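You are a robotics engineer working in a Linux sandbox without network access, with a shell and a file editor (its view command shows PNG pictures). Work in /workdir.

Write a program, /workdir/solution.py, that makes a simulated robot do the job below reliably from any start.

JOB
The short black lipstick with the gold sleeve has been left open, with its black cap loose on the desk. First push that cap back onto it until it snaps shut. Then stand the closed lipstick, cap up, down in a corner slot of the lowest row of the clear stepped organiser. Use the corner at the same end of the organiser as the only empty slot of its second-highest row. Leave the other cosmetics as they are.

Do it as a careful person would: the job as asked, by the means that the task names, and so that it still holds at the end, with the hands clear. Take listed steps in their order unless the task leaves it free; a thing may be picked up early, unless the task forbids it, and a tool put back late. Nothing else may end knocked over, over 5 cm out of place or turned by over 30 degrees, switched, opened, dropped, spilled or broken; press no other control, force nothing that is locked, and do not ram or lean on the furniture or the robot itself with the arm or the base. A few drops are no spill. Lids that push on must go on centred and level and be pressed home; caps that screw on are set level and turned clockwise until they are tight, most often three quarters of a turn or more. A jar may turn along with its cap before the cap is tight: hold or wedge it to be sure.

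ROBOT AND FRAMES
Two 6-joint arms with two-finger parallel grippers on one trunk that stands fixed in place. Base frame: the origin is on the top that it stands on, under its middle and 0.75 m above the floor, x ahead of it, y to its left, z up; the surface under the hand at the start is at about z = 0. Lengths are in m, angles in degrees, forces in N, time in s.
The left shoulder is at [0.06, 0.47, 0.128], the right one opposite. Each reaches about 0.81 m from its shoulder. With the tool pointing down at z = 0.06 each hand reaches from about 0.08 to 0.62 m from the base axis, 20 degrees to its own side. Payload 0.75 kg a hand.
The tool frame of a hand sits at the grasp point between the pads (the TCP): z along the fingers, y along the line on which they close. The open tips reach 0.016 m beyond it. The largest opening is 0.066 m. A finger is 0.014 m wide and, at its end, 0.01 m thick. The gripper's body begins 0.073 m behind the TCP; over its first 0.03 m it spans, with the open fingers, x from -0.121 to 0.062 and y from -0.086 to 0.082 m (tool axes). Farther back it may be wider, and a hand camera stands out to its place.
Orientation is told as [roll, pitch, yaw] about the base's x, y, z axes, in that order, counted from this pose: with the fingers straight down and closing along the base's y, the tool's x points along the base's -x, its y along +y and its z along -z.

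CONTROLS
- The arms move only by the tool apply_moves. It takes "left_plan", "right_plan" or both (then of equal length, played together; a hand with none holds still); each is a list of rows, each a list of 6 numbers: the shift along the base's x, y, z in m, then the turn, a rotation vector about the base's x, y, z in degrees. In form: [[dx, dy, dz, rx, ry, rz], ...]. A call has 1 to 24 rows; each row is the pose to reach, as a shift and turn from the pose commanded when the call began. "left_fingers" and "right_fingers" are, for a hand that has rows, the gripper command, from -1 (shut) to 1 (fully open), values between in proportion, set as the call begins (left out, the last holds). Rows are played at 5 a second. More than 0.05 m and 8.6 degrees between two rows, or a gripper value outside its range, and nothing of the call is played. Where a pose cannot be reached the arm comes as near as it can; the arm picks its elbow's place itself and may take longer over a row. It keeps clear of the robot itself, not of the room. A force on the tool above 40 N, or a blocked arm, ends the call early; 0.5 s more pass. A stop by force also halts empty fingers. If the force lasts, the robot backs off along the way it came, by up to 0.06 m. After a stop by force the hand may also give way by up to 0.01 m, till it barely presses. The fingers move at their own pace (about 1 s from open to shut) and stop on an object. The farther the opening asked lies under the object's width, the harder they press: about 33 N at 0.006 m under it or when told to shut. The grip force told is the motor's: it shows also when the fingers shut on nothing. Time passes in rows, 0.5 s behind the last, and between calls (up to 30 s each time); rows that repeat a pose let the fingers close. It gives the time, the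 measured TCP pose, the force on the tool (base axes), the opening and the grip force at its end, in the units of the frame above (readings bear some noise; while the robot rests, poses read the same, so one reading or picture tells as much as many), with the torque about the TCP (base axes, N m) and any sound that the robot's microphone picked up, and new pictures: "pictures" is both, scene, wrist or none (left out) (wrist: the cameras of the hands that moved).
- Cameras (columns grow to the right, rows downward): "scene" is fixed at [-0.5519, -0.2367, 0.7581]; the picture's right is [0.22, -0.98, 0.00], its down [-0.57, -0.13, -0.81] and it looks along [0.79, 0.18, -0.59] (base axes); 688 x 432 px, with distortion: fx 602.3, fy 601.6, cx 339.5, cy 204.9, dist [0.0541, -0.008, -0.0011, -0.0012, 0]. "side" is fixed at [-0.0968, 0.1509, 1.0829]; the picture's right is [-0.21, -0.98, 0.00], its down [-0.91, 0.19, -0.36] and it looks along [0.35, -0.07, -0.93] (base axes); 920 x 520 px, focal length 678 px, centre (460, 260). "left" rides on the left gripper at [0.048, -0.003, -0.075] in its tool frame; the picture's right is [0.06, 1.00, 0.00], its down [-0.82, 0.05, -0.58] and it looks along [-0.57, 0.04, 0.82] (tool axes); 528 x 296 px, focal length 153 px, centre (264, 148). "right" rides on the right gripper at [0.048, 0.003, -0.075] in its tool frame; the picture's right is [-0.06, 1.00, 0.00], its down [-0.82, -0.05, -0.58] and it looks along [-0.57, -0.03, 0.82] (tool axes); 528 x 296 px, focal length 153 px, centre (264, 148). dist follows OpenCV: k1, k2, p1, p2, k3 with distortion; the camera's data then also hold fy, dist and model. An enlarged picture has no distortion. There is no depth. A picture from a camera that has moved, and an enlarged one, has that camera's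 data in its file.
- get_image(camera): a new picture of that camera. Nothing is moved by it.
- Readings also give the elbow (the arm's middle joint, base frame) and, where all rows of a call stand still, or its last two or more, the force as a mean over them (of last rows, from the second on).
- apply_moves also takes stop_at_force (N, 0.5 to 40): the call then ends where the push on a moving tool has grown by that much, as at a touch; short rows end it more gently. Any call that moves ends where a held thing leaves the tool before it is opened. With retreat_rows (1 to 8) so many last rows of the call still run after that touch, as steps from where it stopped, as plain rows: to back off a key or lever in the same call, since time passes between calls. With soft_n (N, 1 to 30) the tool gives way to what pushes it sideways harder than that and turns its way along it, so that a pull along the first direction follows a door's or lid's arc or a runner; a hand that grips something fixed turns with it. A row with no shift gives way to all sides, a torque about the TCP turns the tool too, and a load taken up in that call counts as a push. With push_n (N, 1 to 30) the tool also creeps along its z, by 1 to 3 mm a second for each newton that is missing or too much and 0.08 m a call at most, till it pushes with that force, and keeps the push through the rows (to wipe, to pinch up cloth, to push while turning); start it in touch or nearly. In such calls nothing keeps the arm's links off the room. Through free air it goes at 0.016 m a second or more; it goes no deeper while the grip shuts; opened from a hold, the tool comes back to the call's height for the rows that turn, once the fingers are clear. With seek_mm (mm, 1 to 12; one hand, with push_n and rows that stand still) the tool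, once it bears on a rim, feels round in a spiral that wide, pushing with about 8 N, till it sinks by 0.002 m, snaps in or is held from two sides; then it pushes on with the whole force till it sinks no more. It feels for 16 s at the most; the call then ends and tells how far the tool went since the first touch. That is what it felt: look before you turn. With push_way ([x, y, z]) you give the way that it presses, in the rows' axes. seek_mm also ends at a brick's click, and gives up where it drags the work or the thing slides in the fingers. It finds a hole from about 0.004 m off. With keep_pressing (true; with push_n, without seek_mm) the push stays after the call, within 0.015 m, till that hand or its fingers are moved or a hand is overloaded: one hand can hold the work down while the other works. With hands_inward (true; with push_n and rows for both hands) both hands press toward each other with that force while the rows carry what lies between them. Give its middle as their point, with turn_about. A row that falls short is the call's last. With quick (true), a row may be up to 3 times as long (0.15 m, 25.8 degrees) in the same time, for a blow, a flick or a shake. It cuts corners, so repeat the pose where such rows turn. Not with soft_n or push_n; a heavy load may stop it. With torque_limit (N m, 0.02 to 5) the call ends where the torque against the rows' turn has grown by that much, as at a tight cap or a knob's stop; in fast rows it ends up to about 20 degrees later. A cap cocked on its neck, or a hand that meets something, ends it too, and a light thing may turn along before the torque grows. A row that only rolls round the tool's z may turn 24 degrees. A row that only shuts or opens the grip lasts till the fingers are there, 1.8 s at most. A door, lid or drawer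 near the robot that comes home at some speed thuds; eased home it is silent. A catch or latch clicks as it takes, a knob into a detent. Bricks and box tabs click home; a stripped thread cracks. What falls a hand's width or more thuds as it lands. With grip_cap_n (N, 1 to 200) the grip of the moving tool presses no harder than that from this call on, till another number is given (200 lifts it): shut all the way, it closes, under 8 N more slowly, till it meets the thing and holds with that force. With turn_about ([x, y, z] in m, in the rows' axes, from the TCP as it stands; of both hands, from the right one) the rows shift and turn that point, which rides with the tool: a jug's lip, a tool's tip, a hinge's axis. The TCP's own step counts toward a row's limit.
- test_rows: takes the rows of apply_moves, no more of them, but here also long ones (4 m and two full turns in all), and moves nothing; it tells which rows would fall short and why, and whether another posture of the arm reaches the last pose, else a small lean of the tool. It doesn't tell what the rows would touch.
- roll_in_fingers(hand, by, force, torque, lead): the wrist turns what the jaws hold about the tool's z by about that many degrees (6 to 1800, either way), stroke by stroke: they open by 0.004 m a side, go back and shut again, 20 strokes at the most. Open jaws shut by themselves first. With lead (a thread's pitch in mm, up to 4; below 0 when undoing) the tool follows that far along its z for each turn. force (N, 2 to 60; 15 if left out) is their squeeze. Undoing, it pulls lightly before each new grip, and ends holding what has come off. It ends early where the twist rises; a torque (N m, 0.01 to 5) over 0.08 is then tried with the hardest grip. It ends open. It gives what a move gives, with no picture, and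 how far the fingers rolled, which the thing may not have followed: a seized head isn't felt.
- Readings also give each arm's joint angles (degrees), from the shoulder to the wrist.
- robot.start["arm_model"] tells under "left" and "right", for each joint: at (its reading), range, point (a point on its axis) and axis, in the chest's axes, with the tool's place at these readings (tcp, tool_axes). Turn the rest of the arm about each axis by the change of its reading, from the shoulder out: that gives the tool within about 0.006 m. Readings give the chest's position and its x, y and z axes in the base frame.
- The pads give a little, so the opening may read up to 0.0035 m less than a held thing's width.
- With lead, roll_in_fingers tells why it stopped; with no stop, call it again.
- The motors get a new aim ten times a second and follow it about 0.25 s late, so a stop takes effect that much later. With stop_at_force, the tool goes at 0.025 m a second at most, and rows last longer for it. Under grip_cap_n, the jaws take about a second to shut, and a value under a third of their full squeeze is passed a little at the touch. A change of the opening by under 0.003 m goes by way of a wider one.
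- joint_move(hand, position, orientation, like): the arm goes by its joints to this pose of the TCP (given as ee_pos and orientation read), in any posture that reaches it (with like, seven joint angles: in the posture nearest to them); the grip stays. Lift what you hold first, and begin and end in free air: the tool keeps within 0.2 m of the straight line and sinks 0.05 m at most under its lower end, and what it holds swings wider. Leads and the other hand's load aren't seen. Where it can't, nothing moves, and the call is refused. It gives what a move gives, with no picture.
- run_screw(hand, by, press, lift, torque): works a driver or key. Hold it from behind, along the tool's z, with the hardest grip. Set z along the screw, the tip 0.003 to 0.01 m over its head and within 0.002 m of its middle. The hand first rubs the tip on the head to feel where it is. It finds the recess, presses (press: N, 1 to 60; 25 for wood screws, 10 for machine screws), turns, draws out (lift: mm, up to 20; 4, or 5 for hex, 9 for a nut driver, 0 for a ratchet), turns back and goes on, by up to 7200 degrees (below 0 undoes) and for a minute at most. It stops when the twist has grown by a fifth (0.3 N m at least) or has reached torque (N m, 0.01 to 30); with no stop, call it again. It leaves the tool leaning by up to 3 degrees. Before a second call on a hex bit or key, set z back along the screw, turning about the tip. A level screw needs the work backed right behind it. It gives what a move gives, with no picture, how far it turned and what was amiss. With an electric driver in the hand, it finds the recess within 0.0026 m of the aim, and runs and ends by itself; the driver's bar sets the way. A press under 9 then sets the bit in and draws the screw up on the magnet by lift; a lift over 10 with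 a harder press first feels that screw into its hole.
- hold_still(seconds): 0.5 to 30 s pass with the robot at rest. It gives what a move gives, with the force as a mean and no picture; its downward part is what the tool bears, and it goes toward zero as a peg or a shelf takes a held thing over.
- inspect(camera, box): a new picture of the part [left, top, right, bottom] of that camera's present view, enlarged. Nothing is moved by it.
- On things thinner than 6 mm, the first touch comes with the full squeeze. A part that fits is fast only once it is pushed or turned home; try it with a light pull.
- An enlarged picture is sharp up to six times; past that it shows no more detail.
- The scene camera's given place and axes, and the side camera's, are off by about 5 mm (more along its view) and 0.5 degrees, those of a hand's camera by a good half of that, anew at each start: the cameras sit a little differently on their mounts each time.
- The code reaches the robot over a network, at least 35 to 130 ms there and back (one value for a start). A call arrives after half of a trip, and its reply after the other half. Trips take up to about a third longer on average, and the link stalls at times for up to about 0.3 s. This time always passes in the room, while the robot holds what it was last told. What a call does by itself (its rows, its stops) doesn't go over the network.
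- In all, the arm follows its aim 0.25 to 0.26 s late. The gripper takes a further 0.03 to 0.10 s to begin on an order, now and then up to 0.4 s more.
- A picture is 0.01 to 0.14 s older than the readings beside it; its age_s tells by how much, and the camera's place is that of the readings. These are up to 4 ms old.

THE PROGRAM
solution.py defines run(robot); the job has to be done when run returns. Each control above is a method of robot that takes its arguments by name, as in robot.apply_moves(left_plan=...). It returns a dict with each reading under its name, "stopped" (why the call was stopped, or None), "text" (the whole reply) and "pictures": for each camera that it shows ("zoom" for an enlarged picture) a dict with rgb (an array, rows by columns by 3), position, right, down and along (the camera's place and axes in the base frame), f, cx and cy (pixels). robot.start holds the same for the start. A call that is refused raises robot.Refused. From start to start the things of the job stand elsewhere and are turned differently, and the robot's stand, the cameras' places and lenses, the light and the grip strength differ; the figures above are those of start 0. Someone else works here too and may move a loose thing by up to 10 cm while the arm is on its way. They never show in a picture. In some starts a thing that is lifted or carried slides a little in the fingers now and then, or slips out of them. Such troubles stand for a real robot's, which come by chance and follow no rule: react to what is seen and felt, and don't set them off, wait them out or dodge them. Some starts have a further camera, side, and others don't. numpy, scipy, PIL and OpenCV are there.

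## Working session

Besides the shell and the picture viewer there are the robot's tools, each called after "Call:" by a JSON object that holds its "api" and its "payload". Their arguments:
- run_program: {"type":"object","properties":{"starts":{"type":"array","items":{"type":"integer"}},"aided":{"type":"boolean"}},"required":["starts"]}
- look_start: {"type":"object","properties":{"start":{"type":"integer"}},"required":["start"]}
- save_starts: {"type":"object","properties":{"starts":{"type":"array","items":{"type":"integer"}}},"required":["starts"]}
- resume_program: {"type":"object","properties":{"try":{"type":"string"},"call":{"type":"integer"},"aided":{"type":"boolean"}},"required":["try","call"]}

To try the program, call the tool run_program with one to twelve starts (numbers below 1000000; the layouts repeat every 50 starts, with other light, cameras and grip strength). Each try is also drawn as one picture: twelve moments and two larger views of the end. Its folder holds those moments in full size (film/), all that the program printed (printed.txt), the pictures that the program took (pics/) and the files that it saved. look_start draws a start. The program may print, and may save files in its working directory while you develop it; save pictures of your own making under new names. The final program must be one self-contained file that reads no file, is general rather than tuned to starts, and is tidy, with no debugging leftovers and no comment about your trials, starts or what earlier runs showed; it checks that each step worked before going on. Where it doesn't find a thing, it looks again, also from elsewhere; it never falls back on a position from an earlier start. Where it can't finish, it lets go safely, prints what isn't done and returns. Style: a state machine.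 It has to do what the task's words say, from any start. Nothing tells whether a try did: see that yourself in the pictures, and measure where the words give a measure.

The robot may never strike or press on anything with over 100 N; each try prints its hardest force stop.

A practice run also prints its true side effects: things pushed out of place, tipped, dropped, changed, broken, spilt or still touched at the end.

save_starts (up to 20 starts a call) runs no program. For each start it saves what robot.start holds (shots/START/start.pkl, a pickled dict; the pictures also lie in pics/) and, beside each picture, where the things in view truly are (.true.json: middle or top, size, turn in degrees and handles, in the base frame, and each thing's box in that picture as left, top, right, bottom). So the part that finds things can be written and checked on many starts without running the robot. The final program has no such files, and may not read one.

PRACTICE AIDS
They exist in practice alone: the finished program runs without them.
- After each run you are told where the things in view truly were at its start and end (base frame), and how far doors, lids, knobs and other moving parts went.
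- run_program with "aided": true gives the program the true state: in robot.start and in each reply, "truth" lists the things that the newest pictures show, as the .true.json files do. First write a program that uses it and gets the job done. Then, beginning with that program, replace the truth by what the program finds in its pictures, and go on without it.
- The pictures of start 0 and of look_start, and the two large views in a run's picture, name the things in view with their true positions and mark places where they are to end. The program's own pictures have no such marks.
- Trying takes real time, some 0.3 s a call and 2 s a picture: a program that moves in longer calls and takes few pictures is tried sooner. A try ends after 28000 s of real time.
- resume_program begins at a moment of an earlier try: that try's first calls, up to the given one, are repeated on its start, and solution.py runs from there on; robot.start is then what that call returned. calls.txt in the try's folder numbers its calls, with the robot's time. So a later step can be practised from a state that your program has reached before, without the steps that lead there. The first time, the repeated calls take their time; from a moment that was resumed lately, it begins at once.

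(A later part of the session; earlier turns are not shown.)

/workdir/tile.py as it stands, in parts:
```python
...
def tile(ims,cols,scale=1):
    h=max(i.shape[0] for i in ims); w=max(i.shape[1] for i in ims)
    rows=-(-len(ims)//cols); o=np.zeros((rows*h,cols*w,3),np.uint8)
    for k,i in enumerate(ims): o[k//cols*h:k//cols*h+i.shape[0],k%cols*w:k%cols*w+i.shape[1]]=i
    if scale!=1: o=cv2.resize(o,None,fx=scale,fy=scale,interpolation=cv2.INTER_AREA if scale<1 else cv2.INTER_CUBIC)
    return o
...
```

```bash
cd /workdir; ls -la; ls runs; wc -l *.py
```

```text
total 102912
drwxr-xr-x  6 agent agent     4096 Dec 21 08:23 .
drwxr-xr-x 22 root  root      4096 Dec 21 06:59 ..
-rw-r--r--  1 agent agent      787 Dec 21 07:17 a1.py
-rw-r--r--  1 agent agent      740 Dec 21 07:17 a2.py
-rw-r--r--  1 agent agent      759 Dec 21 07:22 a3.py
-rw-r--r--  1 agent agent     2756 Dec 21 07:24 a4.py
-rw-r--r--  1 agent agent     1037 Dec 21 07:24 a5.py
-rw-r--r--  1 agent agent     4160 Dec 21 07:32 arm0.py
-rw-r--r--  1 agent agent     4603 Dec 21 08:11 arm1.py
-rw-r--r--  1 agent agent      761 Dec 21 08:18 c1.py
-rw-r--r--  1 agent agent     1547 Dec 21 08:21 c2.py
-rw-r--r--  1 agent agent     2079 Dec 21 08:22 c3.py
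-rw-r--r--  1 agent agent 93788018 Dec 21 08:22 cal.pkl
-rw-r--r--  1 agent agent     2325 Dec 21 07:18 devlib.py
-rw-r--r--  1 agent agent     1782 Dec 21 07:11 e1.py
-rw-r--r--  1 agent agent      455 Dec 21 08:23 e10.py
-rw-r--r--  1 agent agent     1864 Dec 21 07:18 e2.py
-rw-r--r--  1 agent agent     2480 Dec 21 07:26 e3.py
-rw-r--r--  1 agent agent     4003 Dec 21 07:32 e4.py
-rw-r--r--  1 agent agent     1172 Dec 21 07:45 e5.py
-rw-r--r--  1 agent agent      894 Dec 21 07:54 e6.py
-rw-r--r--  1 agent agent      729 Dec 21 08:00 e7.py
-rw-r--r--  1 agent agent     4150 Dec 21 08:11 e8.py
-rw-r--r--  1 agent agent      815 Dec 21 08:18 e9.py
-rw-r--r--  1 agent agent     1070 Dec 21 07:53 k1.py
-rw-r--r--  1 agent agent      492 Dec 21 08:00 k2.py
-rw-r--r--  1 agent agent      875 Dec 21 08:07 k3.py
-rw-r--r--  1 agent agent     2417 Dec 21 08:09 k4.py
-rw-r--r--  1 agent agent     1055 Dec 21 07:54 kin.py
-rw-r--r--  1 agent agent  4805797 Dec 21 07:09 m_scene.png
-rw-r--r--  1 agent agent  3771816 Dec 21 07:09 m_side.png
-rwxr-xr-x  1 agent agent       43 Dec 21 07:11 mk.sh
-rw-r--r--  1 agent agent     1009 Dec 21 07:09 mont.py
-rw-r--r--  1 agent agent     1702 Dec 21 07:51 o1.py
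drwxr-xr-x  2 agent agent     4096 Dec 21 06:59 pics
-rw-r--r--  1 agent agent     1093 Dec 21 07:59 plot.py
drwxr-xr-x 16 agent agent     4096 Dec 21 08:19 runs
drwxr-xr-x 42 agent agent     4096 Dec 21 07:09 shots
-rw-r--r--  1 agent agent    11296 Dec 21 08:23 solution.py
drwxr-xr-x  3 agent agent     4096 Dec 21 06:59 start0
-rw-r--r--  1 agent agent      642 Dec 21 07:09 summ.py
-rw-r--r--  1 agent agent   788921 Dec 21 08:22 t.png
-rw-r--r--  1 agent agent  2019425 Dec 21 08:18 t1.png
-rw-r--r--  1 agent agent      576 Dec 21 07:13 tile.py
-rw-r--r--  1 agent agent     6207 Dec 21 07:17 v0.py
-rw-r--r--  1 agent agent     5177 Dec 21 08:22 v1.py
002_start1
004_start0
005_start4
006_start9
007_start9
008_start9
009_start9
010_start9
011_start5
011_start9
012_start9
013_start9
014_start0
014_start16
   14 a1.py
   17 a2.py
   15 a3.py
   52 a4.py
   22 a5.py
   75 arm0.py
   80 arm1.py
   11 c1.py
   29 c2.py
   29 c3.py
   49 devlib.py
   39 e1.py
    8 e10.py
   33 e2.py
   39 e3.py
   58 e4.py
   17 e5.py
   18 e6.py
   14 e7.py
   61 e8.py
   15 e9.py
   19 k1.py
    8 k2.py
   13 k3.py
   33 k4.py
   20 kin.py
   23 mont.py
   26 o1.py
   13 plot.py
  195 solution.py
   12 summ.py
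   10 tile.py
  110 v0.py
   86 v1.py
 1263 total
```

```bash
cd /workdir; cat v1.py; echo ------; cat kin.py; echo ------; cat arm1.py
```

```text
import numpy as np, cv2
from collections import namedtuple
from scipy.spatial.transform import Rotation as Rot
from scipy.ndimage import gaussian_filter1d
UP=np.array([0.,0.,1.])
def unit(v): return v/np.maximum(np.linalg.norm(v,axis=-1,keepdims=True),1e-12)
def dot(a,b): return (a*b).sum(-1)
class View:
    def __init__(s,pic):
        s.rgb=np.asarray(pic['rgb'],np.float32)
        s.eye=np.array(pic['position'],float)
        u,_,vt=np.linalg.svd(np.array([pic['right'],pic['down'],pic['along']],float)); s.axes=u@vt
        s.f=np.array([pic['f'],pic.get('fy') or pic['f']],float); s.c=np.array([pic['cx'],pic['cy']])-0.5
        s.dist=pic.get('dist')
        s.grey=s.rgb.mean(2); s.gold=s.rgb[...,0]-s.rgb[...,2]
    def project(s,P):
        q=(np.asarray(P)-s.eye)@s.axes.T
        xy=q[...,:2]/np.maximum(q[...,2:],1e-3)
        return xy*s.f+s.c
    def ray(s,uv):
        xy=(np.asarray(uv,float)-s.c)/s.f
        return unit(np.concatenate([xy,np.ones(xy.shape[:-1]+(1,))],-1)@s.axes)
    def on_plane(s,uv,z):
        r=s.ray(uv); return s.eye+r*((z-s.eye[2])/r[...,2:])
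def hidden(P,eye,foot,axis,r,h0,h1):
    a=P-foot; d=eye-P
    ah,dh=a@axis,d@axis
    ap,dp=a-np.outer(ah,axis),d-np.outer(dh,axis)
    A=(dp*dp).sum(1)+1e-15;B=(ap*dp).sum(1);C=(ap*ap).sum(1)-r*r
    disc=B*B-A*C; s=np.sqrt(np.maximum(disc,0))
    t0,t1=(-B-s)/A,(-B+s)/A
    dh=np.where(np.abs(dh)<1e-9,1e-9,dh)
    u0,u1=np.minimum((h0-ah)/dh,(h1-ah)/dh),np.maximum((h0-ah)/dh,(h1-ah)/dh)
    return (disc>0)&(np.maximum(np.maximum(t0,u0),0.004)<np.minimum(np.minimum(t1,u1),1))
# part, radius, height from, height to, fillet, grey weight, gold weight
CAP=[['near',9.5,0,0,0,1,0],['side',9.5,2,39,0,1,0],['far',8.5,40,40,1,1,0]]
LIP=[['near',9.0,.5,.5,.5,1,0],['side',9.5,2,27,0,1,0],['far',9.0,27.5,27.5,.5,1,0],
     ['near',7.7,28,28,0,-1,0],['side',7.6,33,49,0,0,-1],['far',7.2,49.6,49.6,.4,0,-1],['far',6.6,50,50,0,1,0],['near',6.6,50,50,0,1,0]]
def outline(shape,foot,axis,eye):
    e=eye-foot; flat=e-(e@axis)*axis; d=np.linalg.norm(flat); u=flat/d; w=np.cross(axis,u)
    rows=[]
    for k,(part,r,z0,z1,fillet,grey,gold) in enumerate(shape):
        edge=np.arccos(min(r/1000/d,1))
        phi={'near':np.linspace(-edge,edge,30)*.95,'far':np.linspace(edge,2*np.pi-edge,40),'side':np.repeat([edge,-edge],16)}[part]
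        z=np.resize(np.linspace(z0,z1,16),len(phi))
        rows+=[(k,a,r/1000,h/1000,fillet/1000,part=='side',grey,gold) for a,h in zip(phi,z)]
    k,phi,r,z,fillet,side,grey,gold=np.array(rows,float).T
    out=np.outer(np.cos(phi),u)+np.outer(np.sin(phi),w)
    P=foot+out*r[:,None]+np.outer(z,axis)
    T=np.where(side[:,None]>0,axis,np.cross(axis,out))
    N=unit(np.cross(T,P-eye)); N*=np.sign(dot(N,out))[:,None]
    return dict(k=k.astype(int),P=P+N*fillet[:,None],T=T,N=N,out=out,z=z,r=r,phi=phi,mix=np.c_[grey,gold])
def edges(v,o,reach):
    P=o['P']; p=v.project(P); t=unit(v.project(P+1e-4*o['T'])-p); n=t[:,::-1]*[1,-1]
    scale=dot(v.project(P+1e-4*o['N'])-p,n)/1e-4; n*=np.sign(scale)[:,None]; scale=np.abs(scale)
    s=np.arange(-reach-3,reach+3.01,.5)
    g=(p[:,None,None]+s[:,None,None]*n[:,None,None]+np.array([-1.5,0,1.5])[:,None]*t[:,None,None]).reshape(len(P),-1,2).astype(np.float32)
    prof=sum(o['mix'][:,[c]]*cv2.remap(im,g[...,0],g[...,1],cv2.INTER_LINEAR,borderMode=cv2.BORDER_REPLICATE).reshape(len(P),-1,3).mean(2) for c,im in enumerate((v.grey,v.gold)))
    d=gaussian_filter1d(prof,1.4,axis=1,order=1)*2
    peak=(d>=np.roll(d,1,1))&(d>=np.roll(d,-1,1))
    sc=np.where(np.abs(s)>reach,-1e9,peak*d*np.exp(-.5*(s/reach)**2))
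    i=sc.argmax(1); a=np.arange(len(P)); y0,y1,y2=d[a,i-1],d[a,i],d[a,i+1]
    ok=(p>3).all(1)&(p<np.array(v.grey.shape[::-1])-4).all(1)&(y1>=y0)&(y1>=y2)&(y1>2.5)
    off=s[i]+.5*np.clip(.5*(y0-y2)/np.minimum(y0-2*y1+y2,-1e-6),-1,1)
    return off,scale,np.minimum(y1/12,1)*ok,p,n
def fit(v,shape,foot,axis,tilt_sigma=10.,reaches=(10,6,3,2,2),hide=None):
    ax0=axis
    for reach in reaches:
        o=outline(shape,foot,axis,v.eye); off,scale,w,p,n=edges(v,o,reach)
        if shape is LIP: w=w*~((o['r']>.008)&hidden(o['P'],v.eye,foot,axis,.008,.028,.05))
        if hide: w=w*~hide(o)
        B=np.linalg.svd(axis[None])[2][1:]
        J=np.c_[o['N'],np.cross(o['P']-foot,o['N'])@B.T]*scale[:,None]
        prior=np.diag([1e2,1e2,1e2]+[1/np.radians(tilt_sigma)**2]*2); pull=np.r_[0,0,0,B@np.cross(axis,ax0)]
        x=np.zeros(5)
        for it in range(6):
            W=w/(1+((off-J@x)/(reach*.2))**2)
            H=J.T@(J*W[:,None])+prior; x=np.linalg.solve(H,J.T@(W*off)+prior@pull)
        foot=foot+x[:3]; axis=Rot.from_rotvec(x[3:]@B).apply(axis)
    return foot,axis,dict(o=o,J=J,r=off-J@x,W=W,w=w,scale=scale,p=p,q=p+off[:,None]*n,cov=np.linalg.inv(H))
def draw(v,info,k=3):
    p=info['p']; lo=np.maximum(p.min(0)-12,0).astype(int); hi=(p.max(0)+12).astype(int)
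    im=cv2.resize((255*(v.rgb[lo[1]:hi[1],lo[0]:hi[0],::-1]/255)**.7).astype(np.uint8),None,fx=k,fy=k,interpolation=cv2.INTER_CUBIC)
    for a in (p-lo+.5)*k: cv2.circle(im,(int(a[0]),int(a[1])),1,(0,255,0),-1)
    for a in (info['q'][info['w']>0]-lo+.5)*k: cv2.circle(im,(int(a[0]),int(a[1])),1,(0,0,255),-1)
    return im
------
class Kin:
    def __init__(s,start,side):
        m=start['arm_model'][side]; keep=[i for i,a in enumerate(m['axis']) if any(a)]
        s.keep=keep; s.ax=unit(np.array(m['axis'])[keep]); s.pt=np.array(m['point'])[keep]+start['chest position']; s.q0=np.radians(m['at'])[keep]
        s.tcp=np.array(m['tcp'])+start['chest position']; u,_,vt=np.linalg.svd(np.array(m['tool_axes']).T); s.R0=u@vt
    def fk(s,q,jac=False):
        Rm=np.eye(3); t=np.zeros(3); ax=[];pt=[]
        for a,p,d in zip(s.ax,s.pt,q-s.q0):
            ax.append(Rm@a); pt.append(Rm@p+t)
            r=Rot.from_rotvec(a*d).as_matrix(); t=t+Rm@(p-r@p); Rm=Rm@r
        tcp=Rm@s.tcp+t
        if jac: return tcp,Rm@s.R0,np.array([np.r_[np.cross(a,tcp-p),a] for a,p in zip(ax,pt)]).T
        return tcp,Rm@s.R0
    def ik(s,p,R,q):
        q=np.array(q,float)
        for i in range(30):
            p1,R1,J=s.fk(q,True); e=np.r_[p-p1,turn(R1,R)]
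            d=np.linalg.solve(J,e); q+=d*min(1,.3/max(np.abs(d).max(),1e-9))
            if np.abs(d).max()<1e-7: break
        return q
------
import pickle
R0=np.diag([-1.,1.,-1.])
def rmat(o): return Rot.from_euler('xyz',o,degrees=True).as_matrix()@R0
def euler(R): return Rot.from_matrix(R@R0).as_euler('xyz',degrees=True)
def turn(Ra,Rb): return Rot.from_matrix(Rb@Ra.T).as_rotvec()
def rot(v): return Rot.from_rotvec(v).as_matrix()
def align(a,b):
    c=np.cross(a,b); s=np.linalg.norm(c)
    return rot(c/max(s,1e-12)*np.arctan2(s,a@b))
class Rec:
    def __init__(s,r): s._r=r; s.start=r.start; s.Refused=r.Refused; s.log=[('start',{},r.start)]
    def __getattr__(s,n):
        def f(**k):
            o=getattr(s._r,n)(**k); s.log.append((n,k,o)); return o
        return f
    def note(s,**k): s.log.append(('note',k,{}))
    def dump(s): pickle.dump(s.log,open('log.pkl','wb'))
BAND=np.radians([.15,.85,.35,.08,.2,.15]); SOFT=np.radians([.08,.13,.08,.1,.15,.15]); KP=np.array([230,120,230.])
class Arm:
    def __init__(s,robot,side):
        s.robot=robot; s.side=side; s.K=Kin(robot.start,side)
        s.read(robot.start); s.cp,s.cR=s.p.copy(),s.R.copy(); s.mid=np.zeros(6)
        v=View(robot.start['pictures'][side]); s.cam_p=(v.eye-s.p)@s.R; s.cam_R=v.axes@s.R; s.wide=v
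    def read(s,o):
        s.o=o; s.p=np.array(o[s.side+'_ee_pos']); s.R=rmat(o[s.side+'_orientation'])
        s.q=s.K.ik(s.p,s.R,np.radians(o[s.side+'_joint angles'])[s.K.keep])
        s.force=np.array(o[s.side+'_wrist_force']); s.width=o[s.side+'_gripper_width']
        s.J=s.K.fk(s.q,True)[2]; s.tau=-s.J.T@np.r_[s.force,np.cross(-.2*s.R[:,2],s.force)]
    def play(s,poses,width=None,**k):
        rows=[np.r_[p-s.cp,np.degrees(turn(s.cR,R))].tolist() for p,R in poses]
        if width is not None: k[s.side+'_fingers']=float(np.clip(width/.033-1,-1,1))
        o=s.robot.apply_moves(**{s.side+'_plan':rows},**k); s.read(o); s.cp,s.cR=poses[-1]
        if o['stopped']: s.cp,s.cR=s.p.copy(),s.R.copy(); print('stopped',o['stopped'])
        if o.get('heard'): print('heard',o['heard'])
        return o
    def learn(s,gain=.6):
        est=s.K.ik(s.cp,s.cR,s.q)-s.q; est[1:3]-=s.tau[1:3]/KP[1:3]
        s.mid+=gain*(est-s.mid)
    def jump(s,p,R):
        o=s.robot.joint_move(hand=s.side,position=list(map(float,p)),orientation=euler(R).tolist()); s.read(o); s.cp,s.cR=np.array(p),R; s.learn(1)
    def move(s,p,R,step=.015,free=True,rest=True,n=1,**k):
        q1=s.K.ik(p,R,s.q); dq=q1-s.q; d=p-s.p; w=turn(s.R,R)
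        n=int(max(n,np.ceil(np.linalg.norm(d)/step),np.ceil(np.linalg.norm(w)/np.radians(5))))
        qs=[s.q]
        for i in range(1,n+1): qs.append(s.K.ik(s.p+d*i/n,rot(w*i/n)@s.R,qs[-1]))
        way=[np.tanh((b-a)*n/SOFT) for a,b in zip(qs,qs[1:])]
        rows=[q+s.mid+BAND*x for q,x in zip(qs[1:],way)]; rows+=[rows[-1]]*2
        if rest: rows+=[q1+s.mid]
        o=s.play([s.K.fk(q) for q in rows],**k)
        if free and rest and not o['stopped']: s.learn()
        return o
    def shift(s,point,d,**k):
        """moves the tool point by d with waist, shoulder and elbow alone"""
        Jp=(s.J[:3]+np.cross(s.J[3:].T,s.R@point).T)[:,:3]
        q=s.q.copy(); q[:3]+=np.linalg.solve(Jp,d)
        return s.move(*s.K.fk(q),**k)
    def settle(s,p,R,tol=.0007,tries=4,**k):
        for i in range(tries):
            if np.linalg.norm(p-s.p)<tol and np.linalg.norm(turn(s.R,R))<np.radians(.8): break
            if np.linalg.norm(turn(s.R,R))<np.radians(.6): s.shift(np.zeros(3),p-s.p,**k)
            else: s.move(p,R,**k)
            print('   settle',((p-s.p)*1000).round(1),np.degrees(turn(s.R,R)).round(1),np.degrees(s.mid))
    def zoom(s,P,w=62,h=35):
        s.wide.eye=s.p+s.R@s.cam_p; s.wide.axes=s.cam_R@s.R.T
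        u,v=s.wide.project(P); u=np.clip(u,w,528-w); v=np.clip(v,h,296-h)
        return View(s.robot.inspect(camera=s.side,box=[int(u-w),int(v-h),int(u+w),int(v+h)])['pictures']['zoom'])
    def tool_of(s,v):
        R=v.axes.T@s.cam_R; return v.eye-R@s.cam_p,R
def seed(v,kind,guess,D):
    g=v.rgb.max(2); bg=np.percentile(g,70)
    h=D['hc'] if kind=='cap' else D['hs']
    m=(g<.3*bg).astype(np.uint8)
    if kind=='lip': m=((v.rgb[...,0]>1.6*v.rgb[...,1]+8)).astype(np.uint8); m=cv2.dilate(m,np.ones((5,5),np.uint8))
    n,lab,st,ce=cv2.connectedComponentsWithStats(m); p=v.project(guess+h*UP)
    i=1+np.argmin([np.linalg.norm(ce[i]-p)+1000*(st[i,4]<300) for i in range(1,n)])
    dt=cv2.distanceTransform((lab==i).astype(np.uint8),cv2.DIST_L2,5); y,x=np.unravel_index(dt.argmax(),dt.shape)
    if kind=='lip': h-=.003
    return v.on_plane(np.array([x,y]),guess[2]+h)-h*UP
def tru(o,name): return next((t for t in o.get('truth',[]) if t['name']==name),None)
D=dict(D0,hc=.041,hcn=.041)
```

```bash
cd /workdir; cat e8.py; echo -----; cat e10.py; echo ----; cat mont.py; echo ----; cat tile.py; echo; echo ----; cat a2.py
```

```text
def run(robot):
    np.set_printoptions(precision=2,suppress=True,linewidth=200)
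    r=Rec(robot); a=Arm(r,'right'); rng=np.random.default_rng(0); sc=View(robot.start['pictures']['scene'])
    def scene(P):
        u,v=sc.project(P); r.inspect(camera='scene',box=[int(u-57),int(v-36),int(u+57),int(v+36)])
    try:
        cap=np.array([.129,-.049,0]); R=rmat([0,0,0])
        a.jump(np.array([.16,-.2,.2]),R); a.move(cap+[0,0,.08],R,width=.045)
        v=a.zoom(cap+[0,0,.025]); f,ax,i=fit(v,'cap',seed(v,'cap',cap,D),UP,D,reaches=(14,10,8,6,3,2,2)); print('cap',f*1000,np.degrees(ax[:2])); r.note(kind='cap',f=f,ax=ax)
        R=align(UP,ax)@R
        a.settle(f+.06*ax,R)
        v=a.zoom(f+.025*ax); f,ax,i=fit(v,'cap',f,ax,D); print('cap',f*1000,np.degrees(ax[:2])); r.note(kind='cap',f=f,ax=ax)
        a.settle(f+.039*ax,R)
        v=a.zoom(f+.022*ax,78,44); f,ax,i=fit(v,'cap',f,ax,D); r.note(kind='cap',f=f,ax=ax)
        a.play([(a.cp,a.cR)]*7,width=0.); print('w',a.width,a.o['right_grip_force'])
        p,Rt=a.tool_of(v); hf,ha=(f-p)@Rt,ax@Rt
        a.move(a.p+[0,0,.07],R)
        v=a.zoom(a.p+a.R@(hf+.022*ha),78,44); p,Rt=a.tool_of(v)
        f,ax,i=fit(v,'cap',p+Rt@hf,Rt@ha,D); print('held before',hf*1000,np.degrees(ha[:2])); hf,ha=(f-p)@Rt,ax@Rt; print('held',hf*1000,np.degrees(ha[:2])); r.note(kind='held',f=f,ax=ax)
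        lip=np.array(tru(r.get_image(camera='scene'),'black lipstick')['centre'])*[1,1,0]
        rad=unit(np.r_[lip[:2]-[.06,-.47],0]); tan=np.cross(UP,rad); R=rmat([0,0,np.degrees(np.arctan2(rad[1],rad[0]))-90])
        a.move(lip+[0,0,.11]-.02*tan,R)
        v=a.zoom(lip+[0,0,.03]); lf,la,i=fit(v,'lip',seed(v,'lip',lip,D),UP,D,reaches=(14,10,8,6,3,2,2)); print('lip',lf*1000,np.degrees(la[:2])); r.note(kind='lip',f=lf,ax=la)
        up=la; R=align(R@ha,up)@R; U=unit(tan-(tan@up)*up); V=np.cross(up,U); B=np.array([U,V,up])
        tilted=lambda th: rot(np.radians(th)*V)@R
        def look(tag,free=False):
            nonlocal lf,la,hf,ha
            v=a.zoom(lf+.056*up,90,50); p,Rt=a.tool_of(v)
            cf,ca,i=fit(v,'cap',p+Rt@hf,Rt@ha,D,reaches=(4,2,2)); r.note(kind='held',f=cf,ax=ca); dh=(cf-p)@Rt-hf; da=ca@Rt-ha
            if np.linalg.norm(dh)>.0015: hf,ha=(cf-p)@Rt,ca@Rt
            cf,ca=p+Rt@hf,Rt@ha
            lf,la,i=fit(v,'lip',lf,la if free else up,D,tilt_sigma=5 if free else .2,reaches=(12,8,6,4,2,2),hide=lambda P:hidden(P,v.eye,cf,ca,.0099,-.0004,.041))
            r.note(kind='look',tag=tag,f=lf,ax=la,cf=cf,ca=ca)
            e=B@(cf-(lf+.05*la)); print(tag,'e',e*1000,'capTilt',np.degrees(B[:2]@ca),'lipTilt',np.degrees(B[:2]@la),'lipfoot',B@lf*1000,'F',B@a.force,'slip',dh*1000,np.degrees(da[:2]))
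            return e
        for th,lift in ((15,.001),(15,0),(12,.0008),(18,.0012)):
            print('=== tilt',th,lift)
            Rt=tilted(th); goal=lambda e,Rt: lf+.05*up+np.array(e)@B-Rt@hf
            a.move(goal([.003,0,.012],Rt),Rt); look('hover'); a.settle(goal([.003,0,.004],Rt),Rt)
            for it in range(4):
                e=look('align'); d=np.array([.003,0,.003])-e
                if abs(d[0])<.0008 and abs(d[1])<.0004: break
                a.shift(hf,d@B)
            a.shift(hf,-.009*up,n=6,free=False); e=look('land',True); scene(lf+.05*up); z0=a.p@up
            for it in range(5):
                need=z0+lift-a.p@up
                if need<.0003: break
                a.shift(hf,need*up,free=False); print('   lifted',(a.p@up-z0)*1000)
            e=look('lift',True)
            a.shift(hf,-.005*U,n=3,free=False); e=look('sweep',True); scene(lf+.05*up)
            a.shift(hf,-.005*up,n=4,free=False); e=look('down',True); scene(lf+.05*up)
            for t2,dz in ((th*.6,.003),(th*.3,.004),(0,.006),(0,.005)):
                Rt=tilted(t2); c=B@(a.p+a.R@hf-lf-.05*up)
                a.move(goal([-.001 if t2 else 0,0,c[2]-dz],Rt),Rt,n=4,free=False); e=look('straight',True)
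            scene(lf+.05*up)
            if th==18: break
            a.move(a.p+.028*up,a.R,step=.004,free=False); e=look('out',True)
            v=a.zoom(lip+[0,0,.03])
            if abs(np.degrees(B[:2]@la)).max()>5: break
    finally:
        r.dump()
-----
def run(robot):
    r=Rec(robot); sc=View(robot.start['pictures']['scene'])
    try:
        lip=tru(r.start,'black lipstick') or tru(r.get_image(camera='scene'),'black lipstick'); lip=np.array(lip['centre'])*[1,1,0]
        for name,P in (('cap',np.array([.13,-.05,0])),('lip',lip)):
            u,v=sc.project(P+.025*UP); o=r.inspect(camera='scene',box=[int(u-57),int(v-36),int(u+57),int(v+36)]); r.note(kind=name,guess=P)
    finally:
        r.dump()
----
import sys,pickle,json,glob
import numpy as np, cv2
def load(s): return pickle.load(open(f'shots/{s}/start.pkl','rb'))
def truth(s):
    th={}
    for f in glob.glob(f'shots/{s}/pics/*.true.json'):
        for t in json.load(open(f))['things']: th[t['name']]=t
    return th
def proj(c,P):
    P=np.atleast_2d(P)-c['position']
    x=P@c['right'];y=P@c['down'];z=P@c['along']
    x=x/z;y=y/z
    if 'dist' in c:
        k1,k2,p1,p2,k3=c['dist'];r2=x*x+y*y
        g=1+k1*r2+k2*r2*r2+k3*r2**3
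        x,y=x*g+2*p1*x*y+p2*(r2+2*x*x),y*g+p1*(r2+2*y*y)+2*p2*x*y
    return np.stack([c['f']*x+c['cx'],c.get('fy',c['f'])*y+c['cy']],-1)
def save(n,im): cv2.imwrite(n,np.ascontiguousarray(im[...,::-1]))
if __name__=='__main__':
    ims=[load(s)['pictures']['scene']['rgb'] for s in range(12)]
    save('m_scene.png',np.vstack([np.hstack(ims[i*3:i*3+3]) for i in range(4)]))
    ims=[load(s)['pictures']['side']['rgb'] for s in range(6)]
    save('m_side.png',np.vstack([np.hstack(ims[i*2:i*2+2]) for i in range(3)]))
----
import sys,cv2,numpy as np
def tile(ims,cols,scale=1):
    h=max(i.shape[0] for i in ims); w=max(i.shape[1] for i in ims)
    rows=-(-len(ims)//cols); o=np.zeros((rows*h,cols*w,3),np.uint8)
    for k,i in enumerate(ims): o[k//cols*h:k//cols*h+i.shape[0],k%cols*w:k%cols*w+i.shape[1]]=i
    if scale!=1: o=cv2.resize(o,None,fx=scale,fy=scale,interpolation=cv2.INTER_AREA if scale<1 else cv2.INTER_CUBIC)
    return o
if __name__=='__main__':
    cols=int(sys.argv[1]); sc=float(sys.argv[2])
    cv2.imwrite('/workdir/t.png',tile([cv2.imread(f) for f in sys.argv[3:]],cols,sc))

----
from v0 import *
from mont import load,truth
import json
out={}
for s in range(40):
    d=load(s); th=truth(s); lp=np.array(th['black lipstick']['centre']); res=[]
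    for cam in('side','scene'):
        v=View(d['pictures'][cam]); g=v.rgb.max(2)
        bg=cv2.morphologyEx(g,cv2.MORPH_CLOSE,np.ones((25,25),np.uint8))
        m=(g<.45*bg).astype(np.uint8)
        n,lab,st,ce=cv2.connectedComponentsWithStats(m)
        c=[]
        for i in range(1,n):
            P=v.on_plane(ce[i],.02); a=st[i,4]*(np.linalg.norm(P-v.eye)/v.f[0])**2
            if -.1<P[0]<.22 and -.38<P[1]<.2 and 2e-4<a<1.2e-3 and np.hypot(*P[:2])>.045 and np.hypot(*(P-lp)[:2])>.025: c.append(P[:2].round(3).tolist())
        res.append(c)
    print(s,lp[:2],res)
```

View /workdir/start0/pics/000_scene.png

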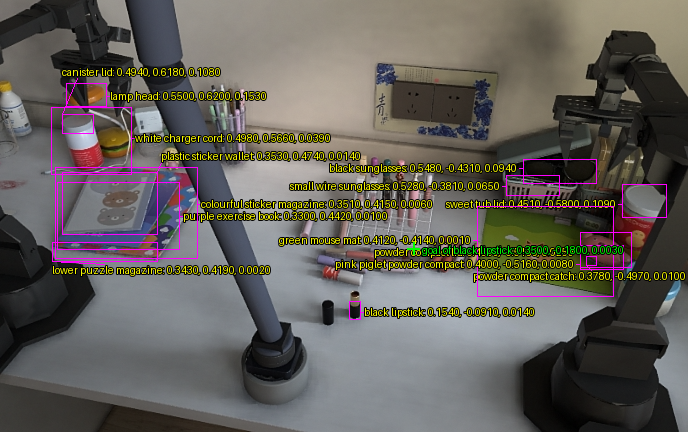

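Call:
{"api": "run_program", "payload": {"starts": [4,11,33,36], "aided": true}}

```text
start 4: the program ran to its end; ended at 0 s after 2 calls; force stops 0; side effects: none; picture: runs/015_start4/film.png
truly, at the start (base frame, m): black lipstick middle [0.132, -0.149, 0.014], turned 147.0 degrees; front row sixth slot top [0.35, -0.18, 0.003], turned -89.0 degrees; canister lid middle [0.494, 0.618, 0.108], turned -30.0 degrees; plastic sticker wallet middle [0.353, 0.474, 0.014], turned -72.0 degrees; lamp head middle [0.55, 0.62, 0.153], turned to -0.1 degrees (shut -15.0, open 50.0); purple exercise book middle [0.33, 0.442, 0.01], turned -85.0 degrees; white charger plug middle [0.573, 0.494, 0.087], turned -131.0 degrees; colourful sticker magazine middle [0.351, 0.415, 0.006], turned -87.0 degrees; white charger cord middle [0.498, 0.566, 0.039]; lower puzzle magazine middle [0.343, 0.419, 0.002], turned -87.0 degrees; yellow lamb figure middle [0.526, 0.424, 0.026], turned -55.0 degrees; yellow lip gloss middle [0.328, -0.278, 0.011], turned -102.0 degrees; red and white canister middle [0.494, 0.618, 0.056], turned -30.0 degrees; clear green box lid middle [0.592, 0.434, 0.073], turned to -0.0 degrees (shut 0.0, open 115.0); yellow lip gloss wand middle [0.349, -0.282, 0.011], turned -102.0 degrees; green-capped pen cap middle [0.552, 0.292, 0.123], turned -59.0 degrees
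truly, at the end (base frame, m): black lipstick middle [0.132, -0.149, 0.014], turned 147.0 degrees; front row sixth slot top [0.35, -0.18, 0.003], turned -89.0 degrees; canister lid middle [0.494, 0.618, 0.108], turned -30.0 degrees; plastic sticker wallet middle [0.353, 0.474, 0.014], turned -72.0 degrees; lamp head middle [0.55, 0.62, 0.153], turned to -0.1 degrees (shut -15.0, open 50.0); purple exercise book middle [0.33, 0.442, 0.01], turned -85.0 degrees; white charger plug middle [0.573, 0.494, 0.087], turned -131.0 degrees; colourful sticker magazine middle [0.351, 0.415, 0.006], turned -87.0 degrees; white charger cord middle [0.498, 0.566, 0.039]; lower puzzle magazine middle [0.343, 0.419, 0.002], turned -87.0 degrees; yellow lamb figure middle [0.526, 0.424, 0.026], turned -55.0 degrees; yellow lip gloss middle [0.328, -0.278, 0.011], turned -102.0 degrees; red and white canister middle [0.494, 0.618, 0.056], turned -30.0 degrees; clear green box lid middle [0.592, 0.434, 0.073], turned to -0.0 degrees (shut 0.0, open 115.0); yellow lip gloss wand middle [0.349, -0.282, 0.011], turned -102.0 degrees; green-capped pen cap middle [0.552, 0.292, 0.123], turned -59.0 degrees
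truly, parts that move: lamp head turns from -15 (shut) to 50 (open) degrees: -0.1 at the start, -0.1 to -0.1 on the way, -0.1 at the end; clear green box lid turns from 0 (shut) to 115 (open) degrees: -0 at the start, -0 to -0 on the way, -0 at the end

start 11: the program ran to its end; ended at 0 s after 2 calls; force stops 0; side effects: none; picture: runs/015_start11/film.png
truly, at the start (base frame, m): black lipstick middle [0.029, -0.165, 0.014], turned -115.0 degrees; front row sixth slot top [0.35, -0.18, 0.003], turned -89.0 degrees; canister lid middle [0.494, 0.618, 0.108], turned -30.0 degrees; plastic sticker wallet middle [0.353, 0.474, 0.014], turned -72.0 degrees; purple exercise book middle [0.33, 0.442, 0.01], turned -85.0 degrees; lamp head middle [0.55, 0.62, 0.153], turned to -0.1 degrees (shut -15.0, open 50.0); colourful sticker magazine middle [0.351, 0.415, 0.006], turned -87.0 degrees; white charger cord middle [0.498, 0.566, 0.039]; white charger plug middle [0.573, 0.494, 0.087], turned -131.0 degrees; lower puzzle magazine middle [0.343, 0.419, 0.002], turned -87.0 degrees; cream jar lid middle [0.298, -0.573, 0.05], turned -115.0 degrees; yellow lamb figure middle [0.526, 0.424, 0.026], turned -55.0 degrees; mint pen cap middle [0.566, 0.321, 0.13], turned -59.0 degrees; powder compact catch middle [0.378, -0.497, 0.01], slid to -0.0 (shut 0.0, open 0.002); red and white canister middle [0.494, 0.618, 0.056], turned -30.0 degrees; clear green box lid middle [0.592, 0.434, 0.073], turned to -0.0 degrees (shut 0.0, open 115.0)
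truly, at the end (base frame, m): black lipstick middle [0.029, -0.165, 0.014], turned -115.0 degrees; front row sixth slot top [0.35, -0.18, 0.003], turned -89.0 degrees; canister lid middle [0.494, 0.618, 0.108], turned -30.0 degrees; plastic sticker wallet middle [0.353, 0.474, 0.014], turned -72.0 degrees; purple exercise book middle [0.33, 0.442, 0.01], turned -85.0 degrees; lamp head middle [0.55, 0.62, 0.153], turned to -0.1 degrees (shut -15.0, open 50.0); colourful sticker magazine middle [0.351, 0.415, 0.006], turned -87.0 degrees; white charger cord middle [0.498, 0.566, 0.039]; white charger plug middle [0.573, 0.494, 0.087], turned -131.0 degrees; lower puzzle magazine middle [0.343, 0.419, 0.002], turned -87.0 degrees; cream jar lid middle [0.298, -0.573, 0.05], turned -115.0 degrees; yellow lamb figure middle [0.526, 0.424, 0.026], turned -55.0 degrees; mint pen cap middle [0.566, 0.321, 0.13], turned -59.0 degrees; powder compact catch middle [0.378, -0.497, 0.01], slid to -0.0 (shut 0.0, open 0.002); red and white canister middle [0.494, 0.618, 0.056], turned -30.0 degrees; clear green box lid middle [0.592, 0.434, 0.073], turned to -0.0 degrees (shut 0.0, open 115.0)
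truly, parts that move: lamp head turns from -15 (shut) to 50 (open) degrees: -0.1 at the start, -0.1 to -0.1 on the way, -0.1 at the end; powder compact catch slides from 0 (shut) to 2 (open) mm: -0 at the start, -0 to -0 on the way, -0 at the end; clear green box lid turns from 0 (shut) to 115 (open) degrees: -0 at the start, -0 to -0 on the way, -0 at the end

start 33: the program ran to its end; ended at 0 s after 2 calls; force stops 0; side effects: none; picture: runs/015_start33/film.png
truly, at the start (base frame, m): black lipstick middle [0.058, -0.227, 0.014], turned -119.0 degrees; front row sixth slot top [0.35, -0.18, 0.003], turned -89.0 degrees; plastic sticker wallet middle [0.353, 0.474, 0.014], turned -72.0 degrees; canister lid middle [0.494, 0.618, 0.108], turned -30.0 degrees; purple exercise book middle [0.33, 0.442, 0.01], turned -85.0 degrees; colourful sticker magazine middle [0.351, 0.415, 0.006], turned -87.0 degrees; lower puzzle magazine middle [0.343, 0.419, 0.002], turned -87.0 degrees; white charger cord middle [0.498, 0.566, 0.039]; lamp head middle [0.55, 0.62, 0.153], turned to -0.1 degrees (shut -15.0, open 50.0); white charger plug middle [0.573, 0.494, 0.087], turned -131.0 degrees; yellow lamb figure middle [0.526, 0.424, 0.026], turned -55.0 degrees; red and white canister middle [0.494, 0.618, 0.056], turned -30.0 degrees; mint pen cap middle [0.566, 0.321, 0.13], turned -59.0 degrees; clear green box lid middle [0.592, 0.434, 0.073], turned to -0.0 degrees (shut 0.0, open 115.0); clear jar lid middle [0.584, 0.497, 0.055], turned -90.0 degrees; round hamster figure middle [0.546, 0.354, 0.048], turned -62.0 degrees
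truly, at the end (base frame, m): black lipstick middle [0.058, -0.227, 0.014], turned -119.0 degrees; front row sixth slot top [0.35, -0.18, 0.003], turned -89.0 degrees; plastic sticker wallet middle [0.353, 0.474, 0.014], turned -72.0 degrees; canister lid middle [0.494, 0.618, 0.108], turned -30.0 degrees; purple exercise book middle [0.33, 0.442, 0.01], turned -85.0 degrees; colourful sticker magazine middle [0.351, 0.415, 0.006], turned -87.0 degrees; lower puzzle magazine middle [0.343, 0.419, 0.002], turned -87.0 degrees; white charger cord middle [0.498, 0.566, 0.039]; lamp head middle [0.55, 0.62, 0.153], turned to -0.1 degrees (shut -15.0, open 50.0); white charger plug middle [0.573, 0.494, 0.087], turned -131.0 degrees; yellow lamb figure middle [0.526, 0.424, 0.026], turned -55.0 degrees; red and white canister middle [0.494, 0.618, 0.056], turned -30.0 degrees; mint pen cap middle [0.566, 0.321, 0.13], turned -59.0 degrees; clear green box lid middle [0.592, 0.434, 0.073], turned to -0.0 degrees (shut 0.0, open 115.0); clear jar lid middle [0.584, 0.497, 0.055], turned -90.0 degrees; round hamster figure middle [0.546, 0.354, 0.048], turned -62.0 degrees
truly, parts that move: lamp head turns from -15 (shut) to 50 (open) degrees: -0.1 at the start, -0.1 to -0.1 on the way, -0.1 at the end; clear green box lid turns from 0 (shut) to 115 (open) degrees: -0 at the start, -0 to -0 on the way, -0 at the end

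start 36: the program ran to its end; ended at 0 s after 2 calls; force stops 0; side effects: none; picture: runs/015_start36/film.png
truly, at the start (base frame, m): black lipstick middle [0.169, -0.177, 0.014], turned -36.0 degrees; front row sixth slot top [0.35, -0.18, 0.003], turned -89.0 degrees; plastic sticker wallet middle [0.353, 0.474, 0.014], turned -72.0 degrees; canister lid middle [0.494, 0.618, 0.108], turned -30.0 degrees; purple exercise book middle [0.33, 0.442, 0.01], turned -85.0 degrees; colourful sticker magazine middle [0.351, 0.415, 0.006], turned -87.0 degrees; lower puzzle magazine middle [0.343, 0.419, 0.002], turned -87.0 degrees; white charger cord middle [0.498, 0.566, 0.039]; white charger plug middle [0.573, 0.494, 0.087], turned -131.0 degrees; lamp head middle [0.55, 0.62, 0.153], turned to -0.1 degrees (shut -15.0, open 50.0); yellow lamb figure middle [0.526, 0.424, 0.026], turned -55.0 degrees; red and white canister middle [0.494, 0.618, 0.056], turned -30.0 degrees; mint pen cap middle [0.566, 0.321, 0.13], turned -59.0 degrees; clear green box lid middle [0.592, 0.434, 0.073], turned to -0.0 degrees (shut 0.0, open 115.0); clear jar lid middle [0.584, 0.497, 0.055], turned -90.0 degrees; round hamster figure middle [0.546, 0.354, 0.048], turned -62.0 degrees
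truly, at the end (base frame, m): black lipstick middle [0.169, -0.177, 0.014], turned -36.0 degrees; front row sixth slot top [0.35, -0.18, 0.003], turned -89.0 degrees; plastic sticker wallet middle [0.353, 0.474, 0.014], turned -72.0 degrees; canister lid middle [0.494, 0.618, 0.108], turned -30.0 degrees; purple exercise book middle [0.33, 0.442, 0.01], turned -85.0 degrees; colourful sticker magazine middle [0.351, 0.415, 0.006], turned -87.0 degrees; lower puzzle magazine middle [0.343, 0.419, 0.002], turned -87.0 degrees; white charger cord middle [0.498, 0.566, 0.039]; white charger plug middle [0.573, 0.494, 0.087], turned -131.0 degrees; lamp head middle [0.55, 0.62, 0.153], turned to -0.1 degrees (shut -15.0, open 50.0); yellow lamb figure middle [0.526, 0.424, 0.026], turned -55.0 degrees; red and white canister middle [0.494, 0.618, 0.056], turned -30.0 degrees; mint pen cap middle [0.566, 0.321, 0.13], turned -59.0 degrees; clear green box lid middle [0.592, 0.434, 0.073], turned to -0.0 degrees (shut 0.0, open 115.0); clear jar lid middle [0.584, 0.497, 0.055], turned -90.0 degrees; round hamster figure middle [0.546, 0.354, 0.048], turned -62.0 degrees
truly, parts that move: lamp head turns from -15 (shut) to 50 (open) degrees: -0.1 at the start, -0.1 to -0.1 on the way, -0.1 at the end; clear green box lid turns from 0 (shut) to 115 (open) degrees: -0 at the start, -0 to -0 on the way, -0 at the end
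```

```bash
cd /workdir; ls runs/015_start4/pics; python3 - <<'E'
import cv2,glob
from tile import tile
ims=[]
for s in (4,11,33,36):
    for f in sorted(glob.glob(f'runs/015_start{s}/pics/*zoom*.png')):
        im=cv2.imread(f); h,w=im.shape[:2]; print(f,im.shape)
        ims.append(im[:,w//2-150:w//2+150])
cv2.imwrite('t.png',tile(ims,4,1.2))
E
```

```text
000_left.json
000_left.png
000_right.json
000_right.png
000_scene.json
000_scene.png
000_side.json
000_side.png
001_zoom.json
001_zoom.png
002_zoom.json
002_zoom.png
runs/015_start4/pics/001_zoom.png (433, 688, 3)
runs/015_start4/pics/002_zoom.png (433, 688, 3)
runs/015_start11/pics/001_zoom.png (433, 688, 3)
runs/015_start11/pics/002_zoom.png (433, 688, 3)
runs/015_start33/pics/001_zoom.png (433, 688, 3)
runs/015_start33/pics/002_zoom.png (433, 688, 3)
runs/015_start36/pics/001_zoom.png (433, 688, 3)
runs/015_start36/pics/002_zoom.png (433, 688, 3)
```

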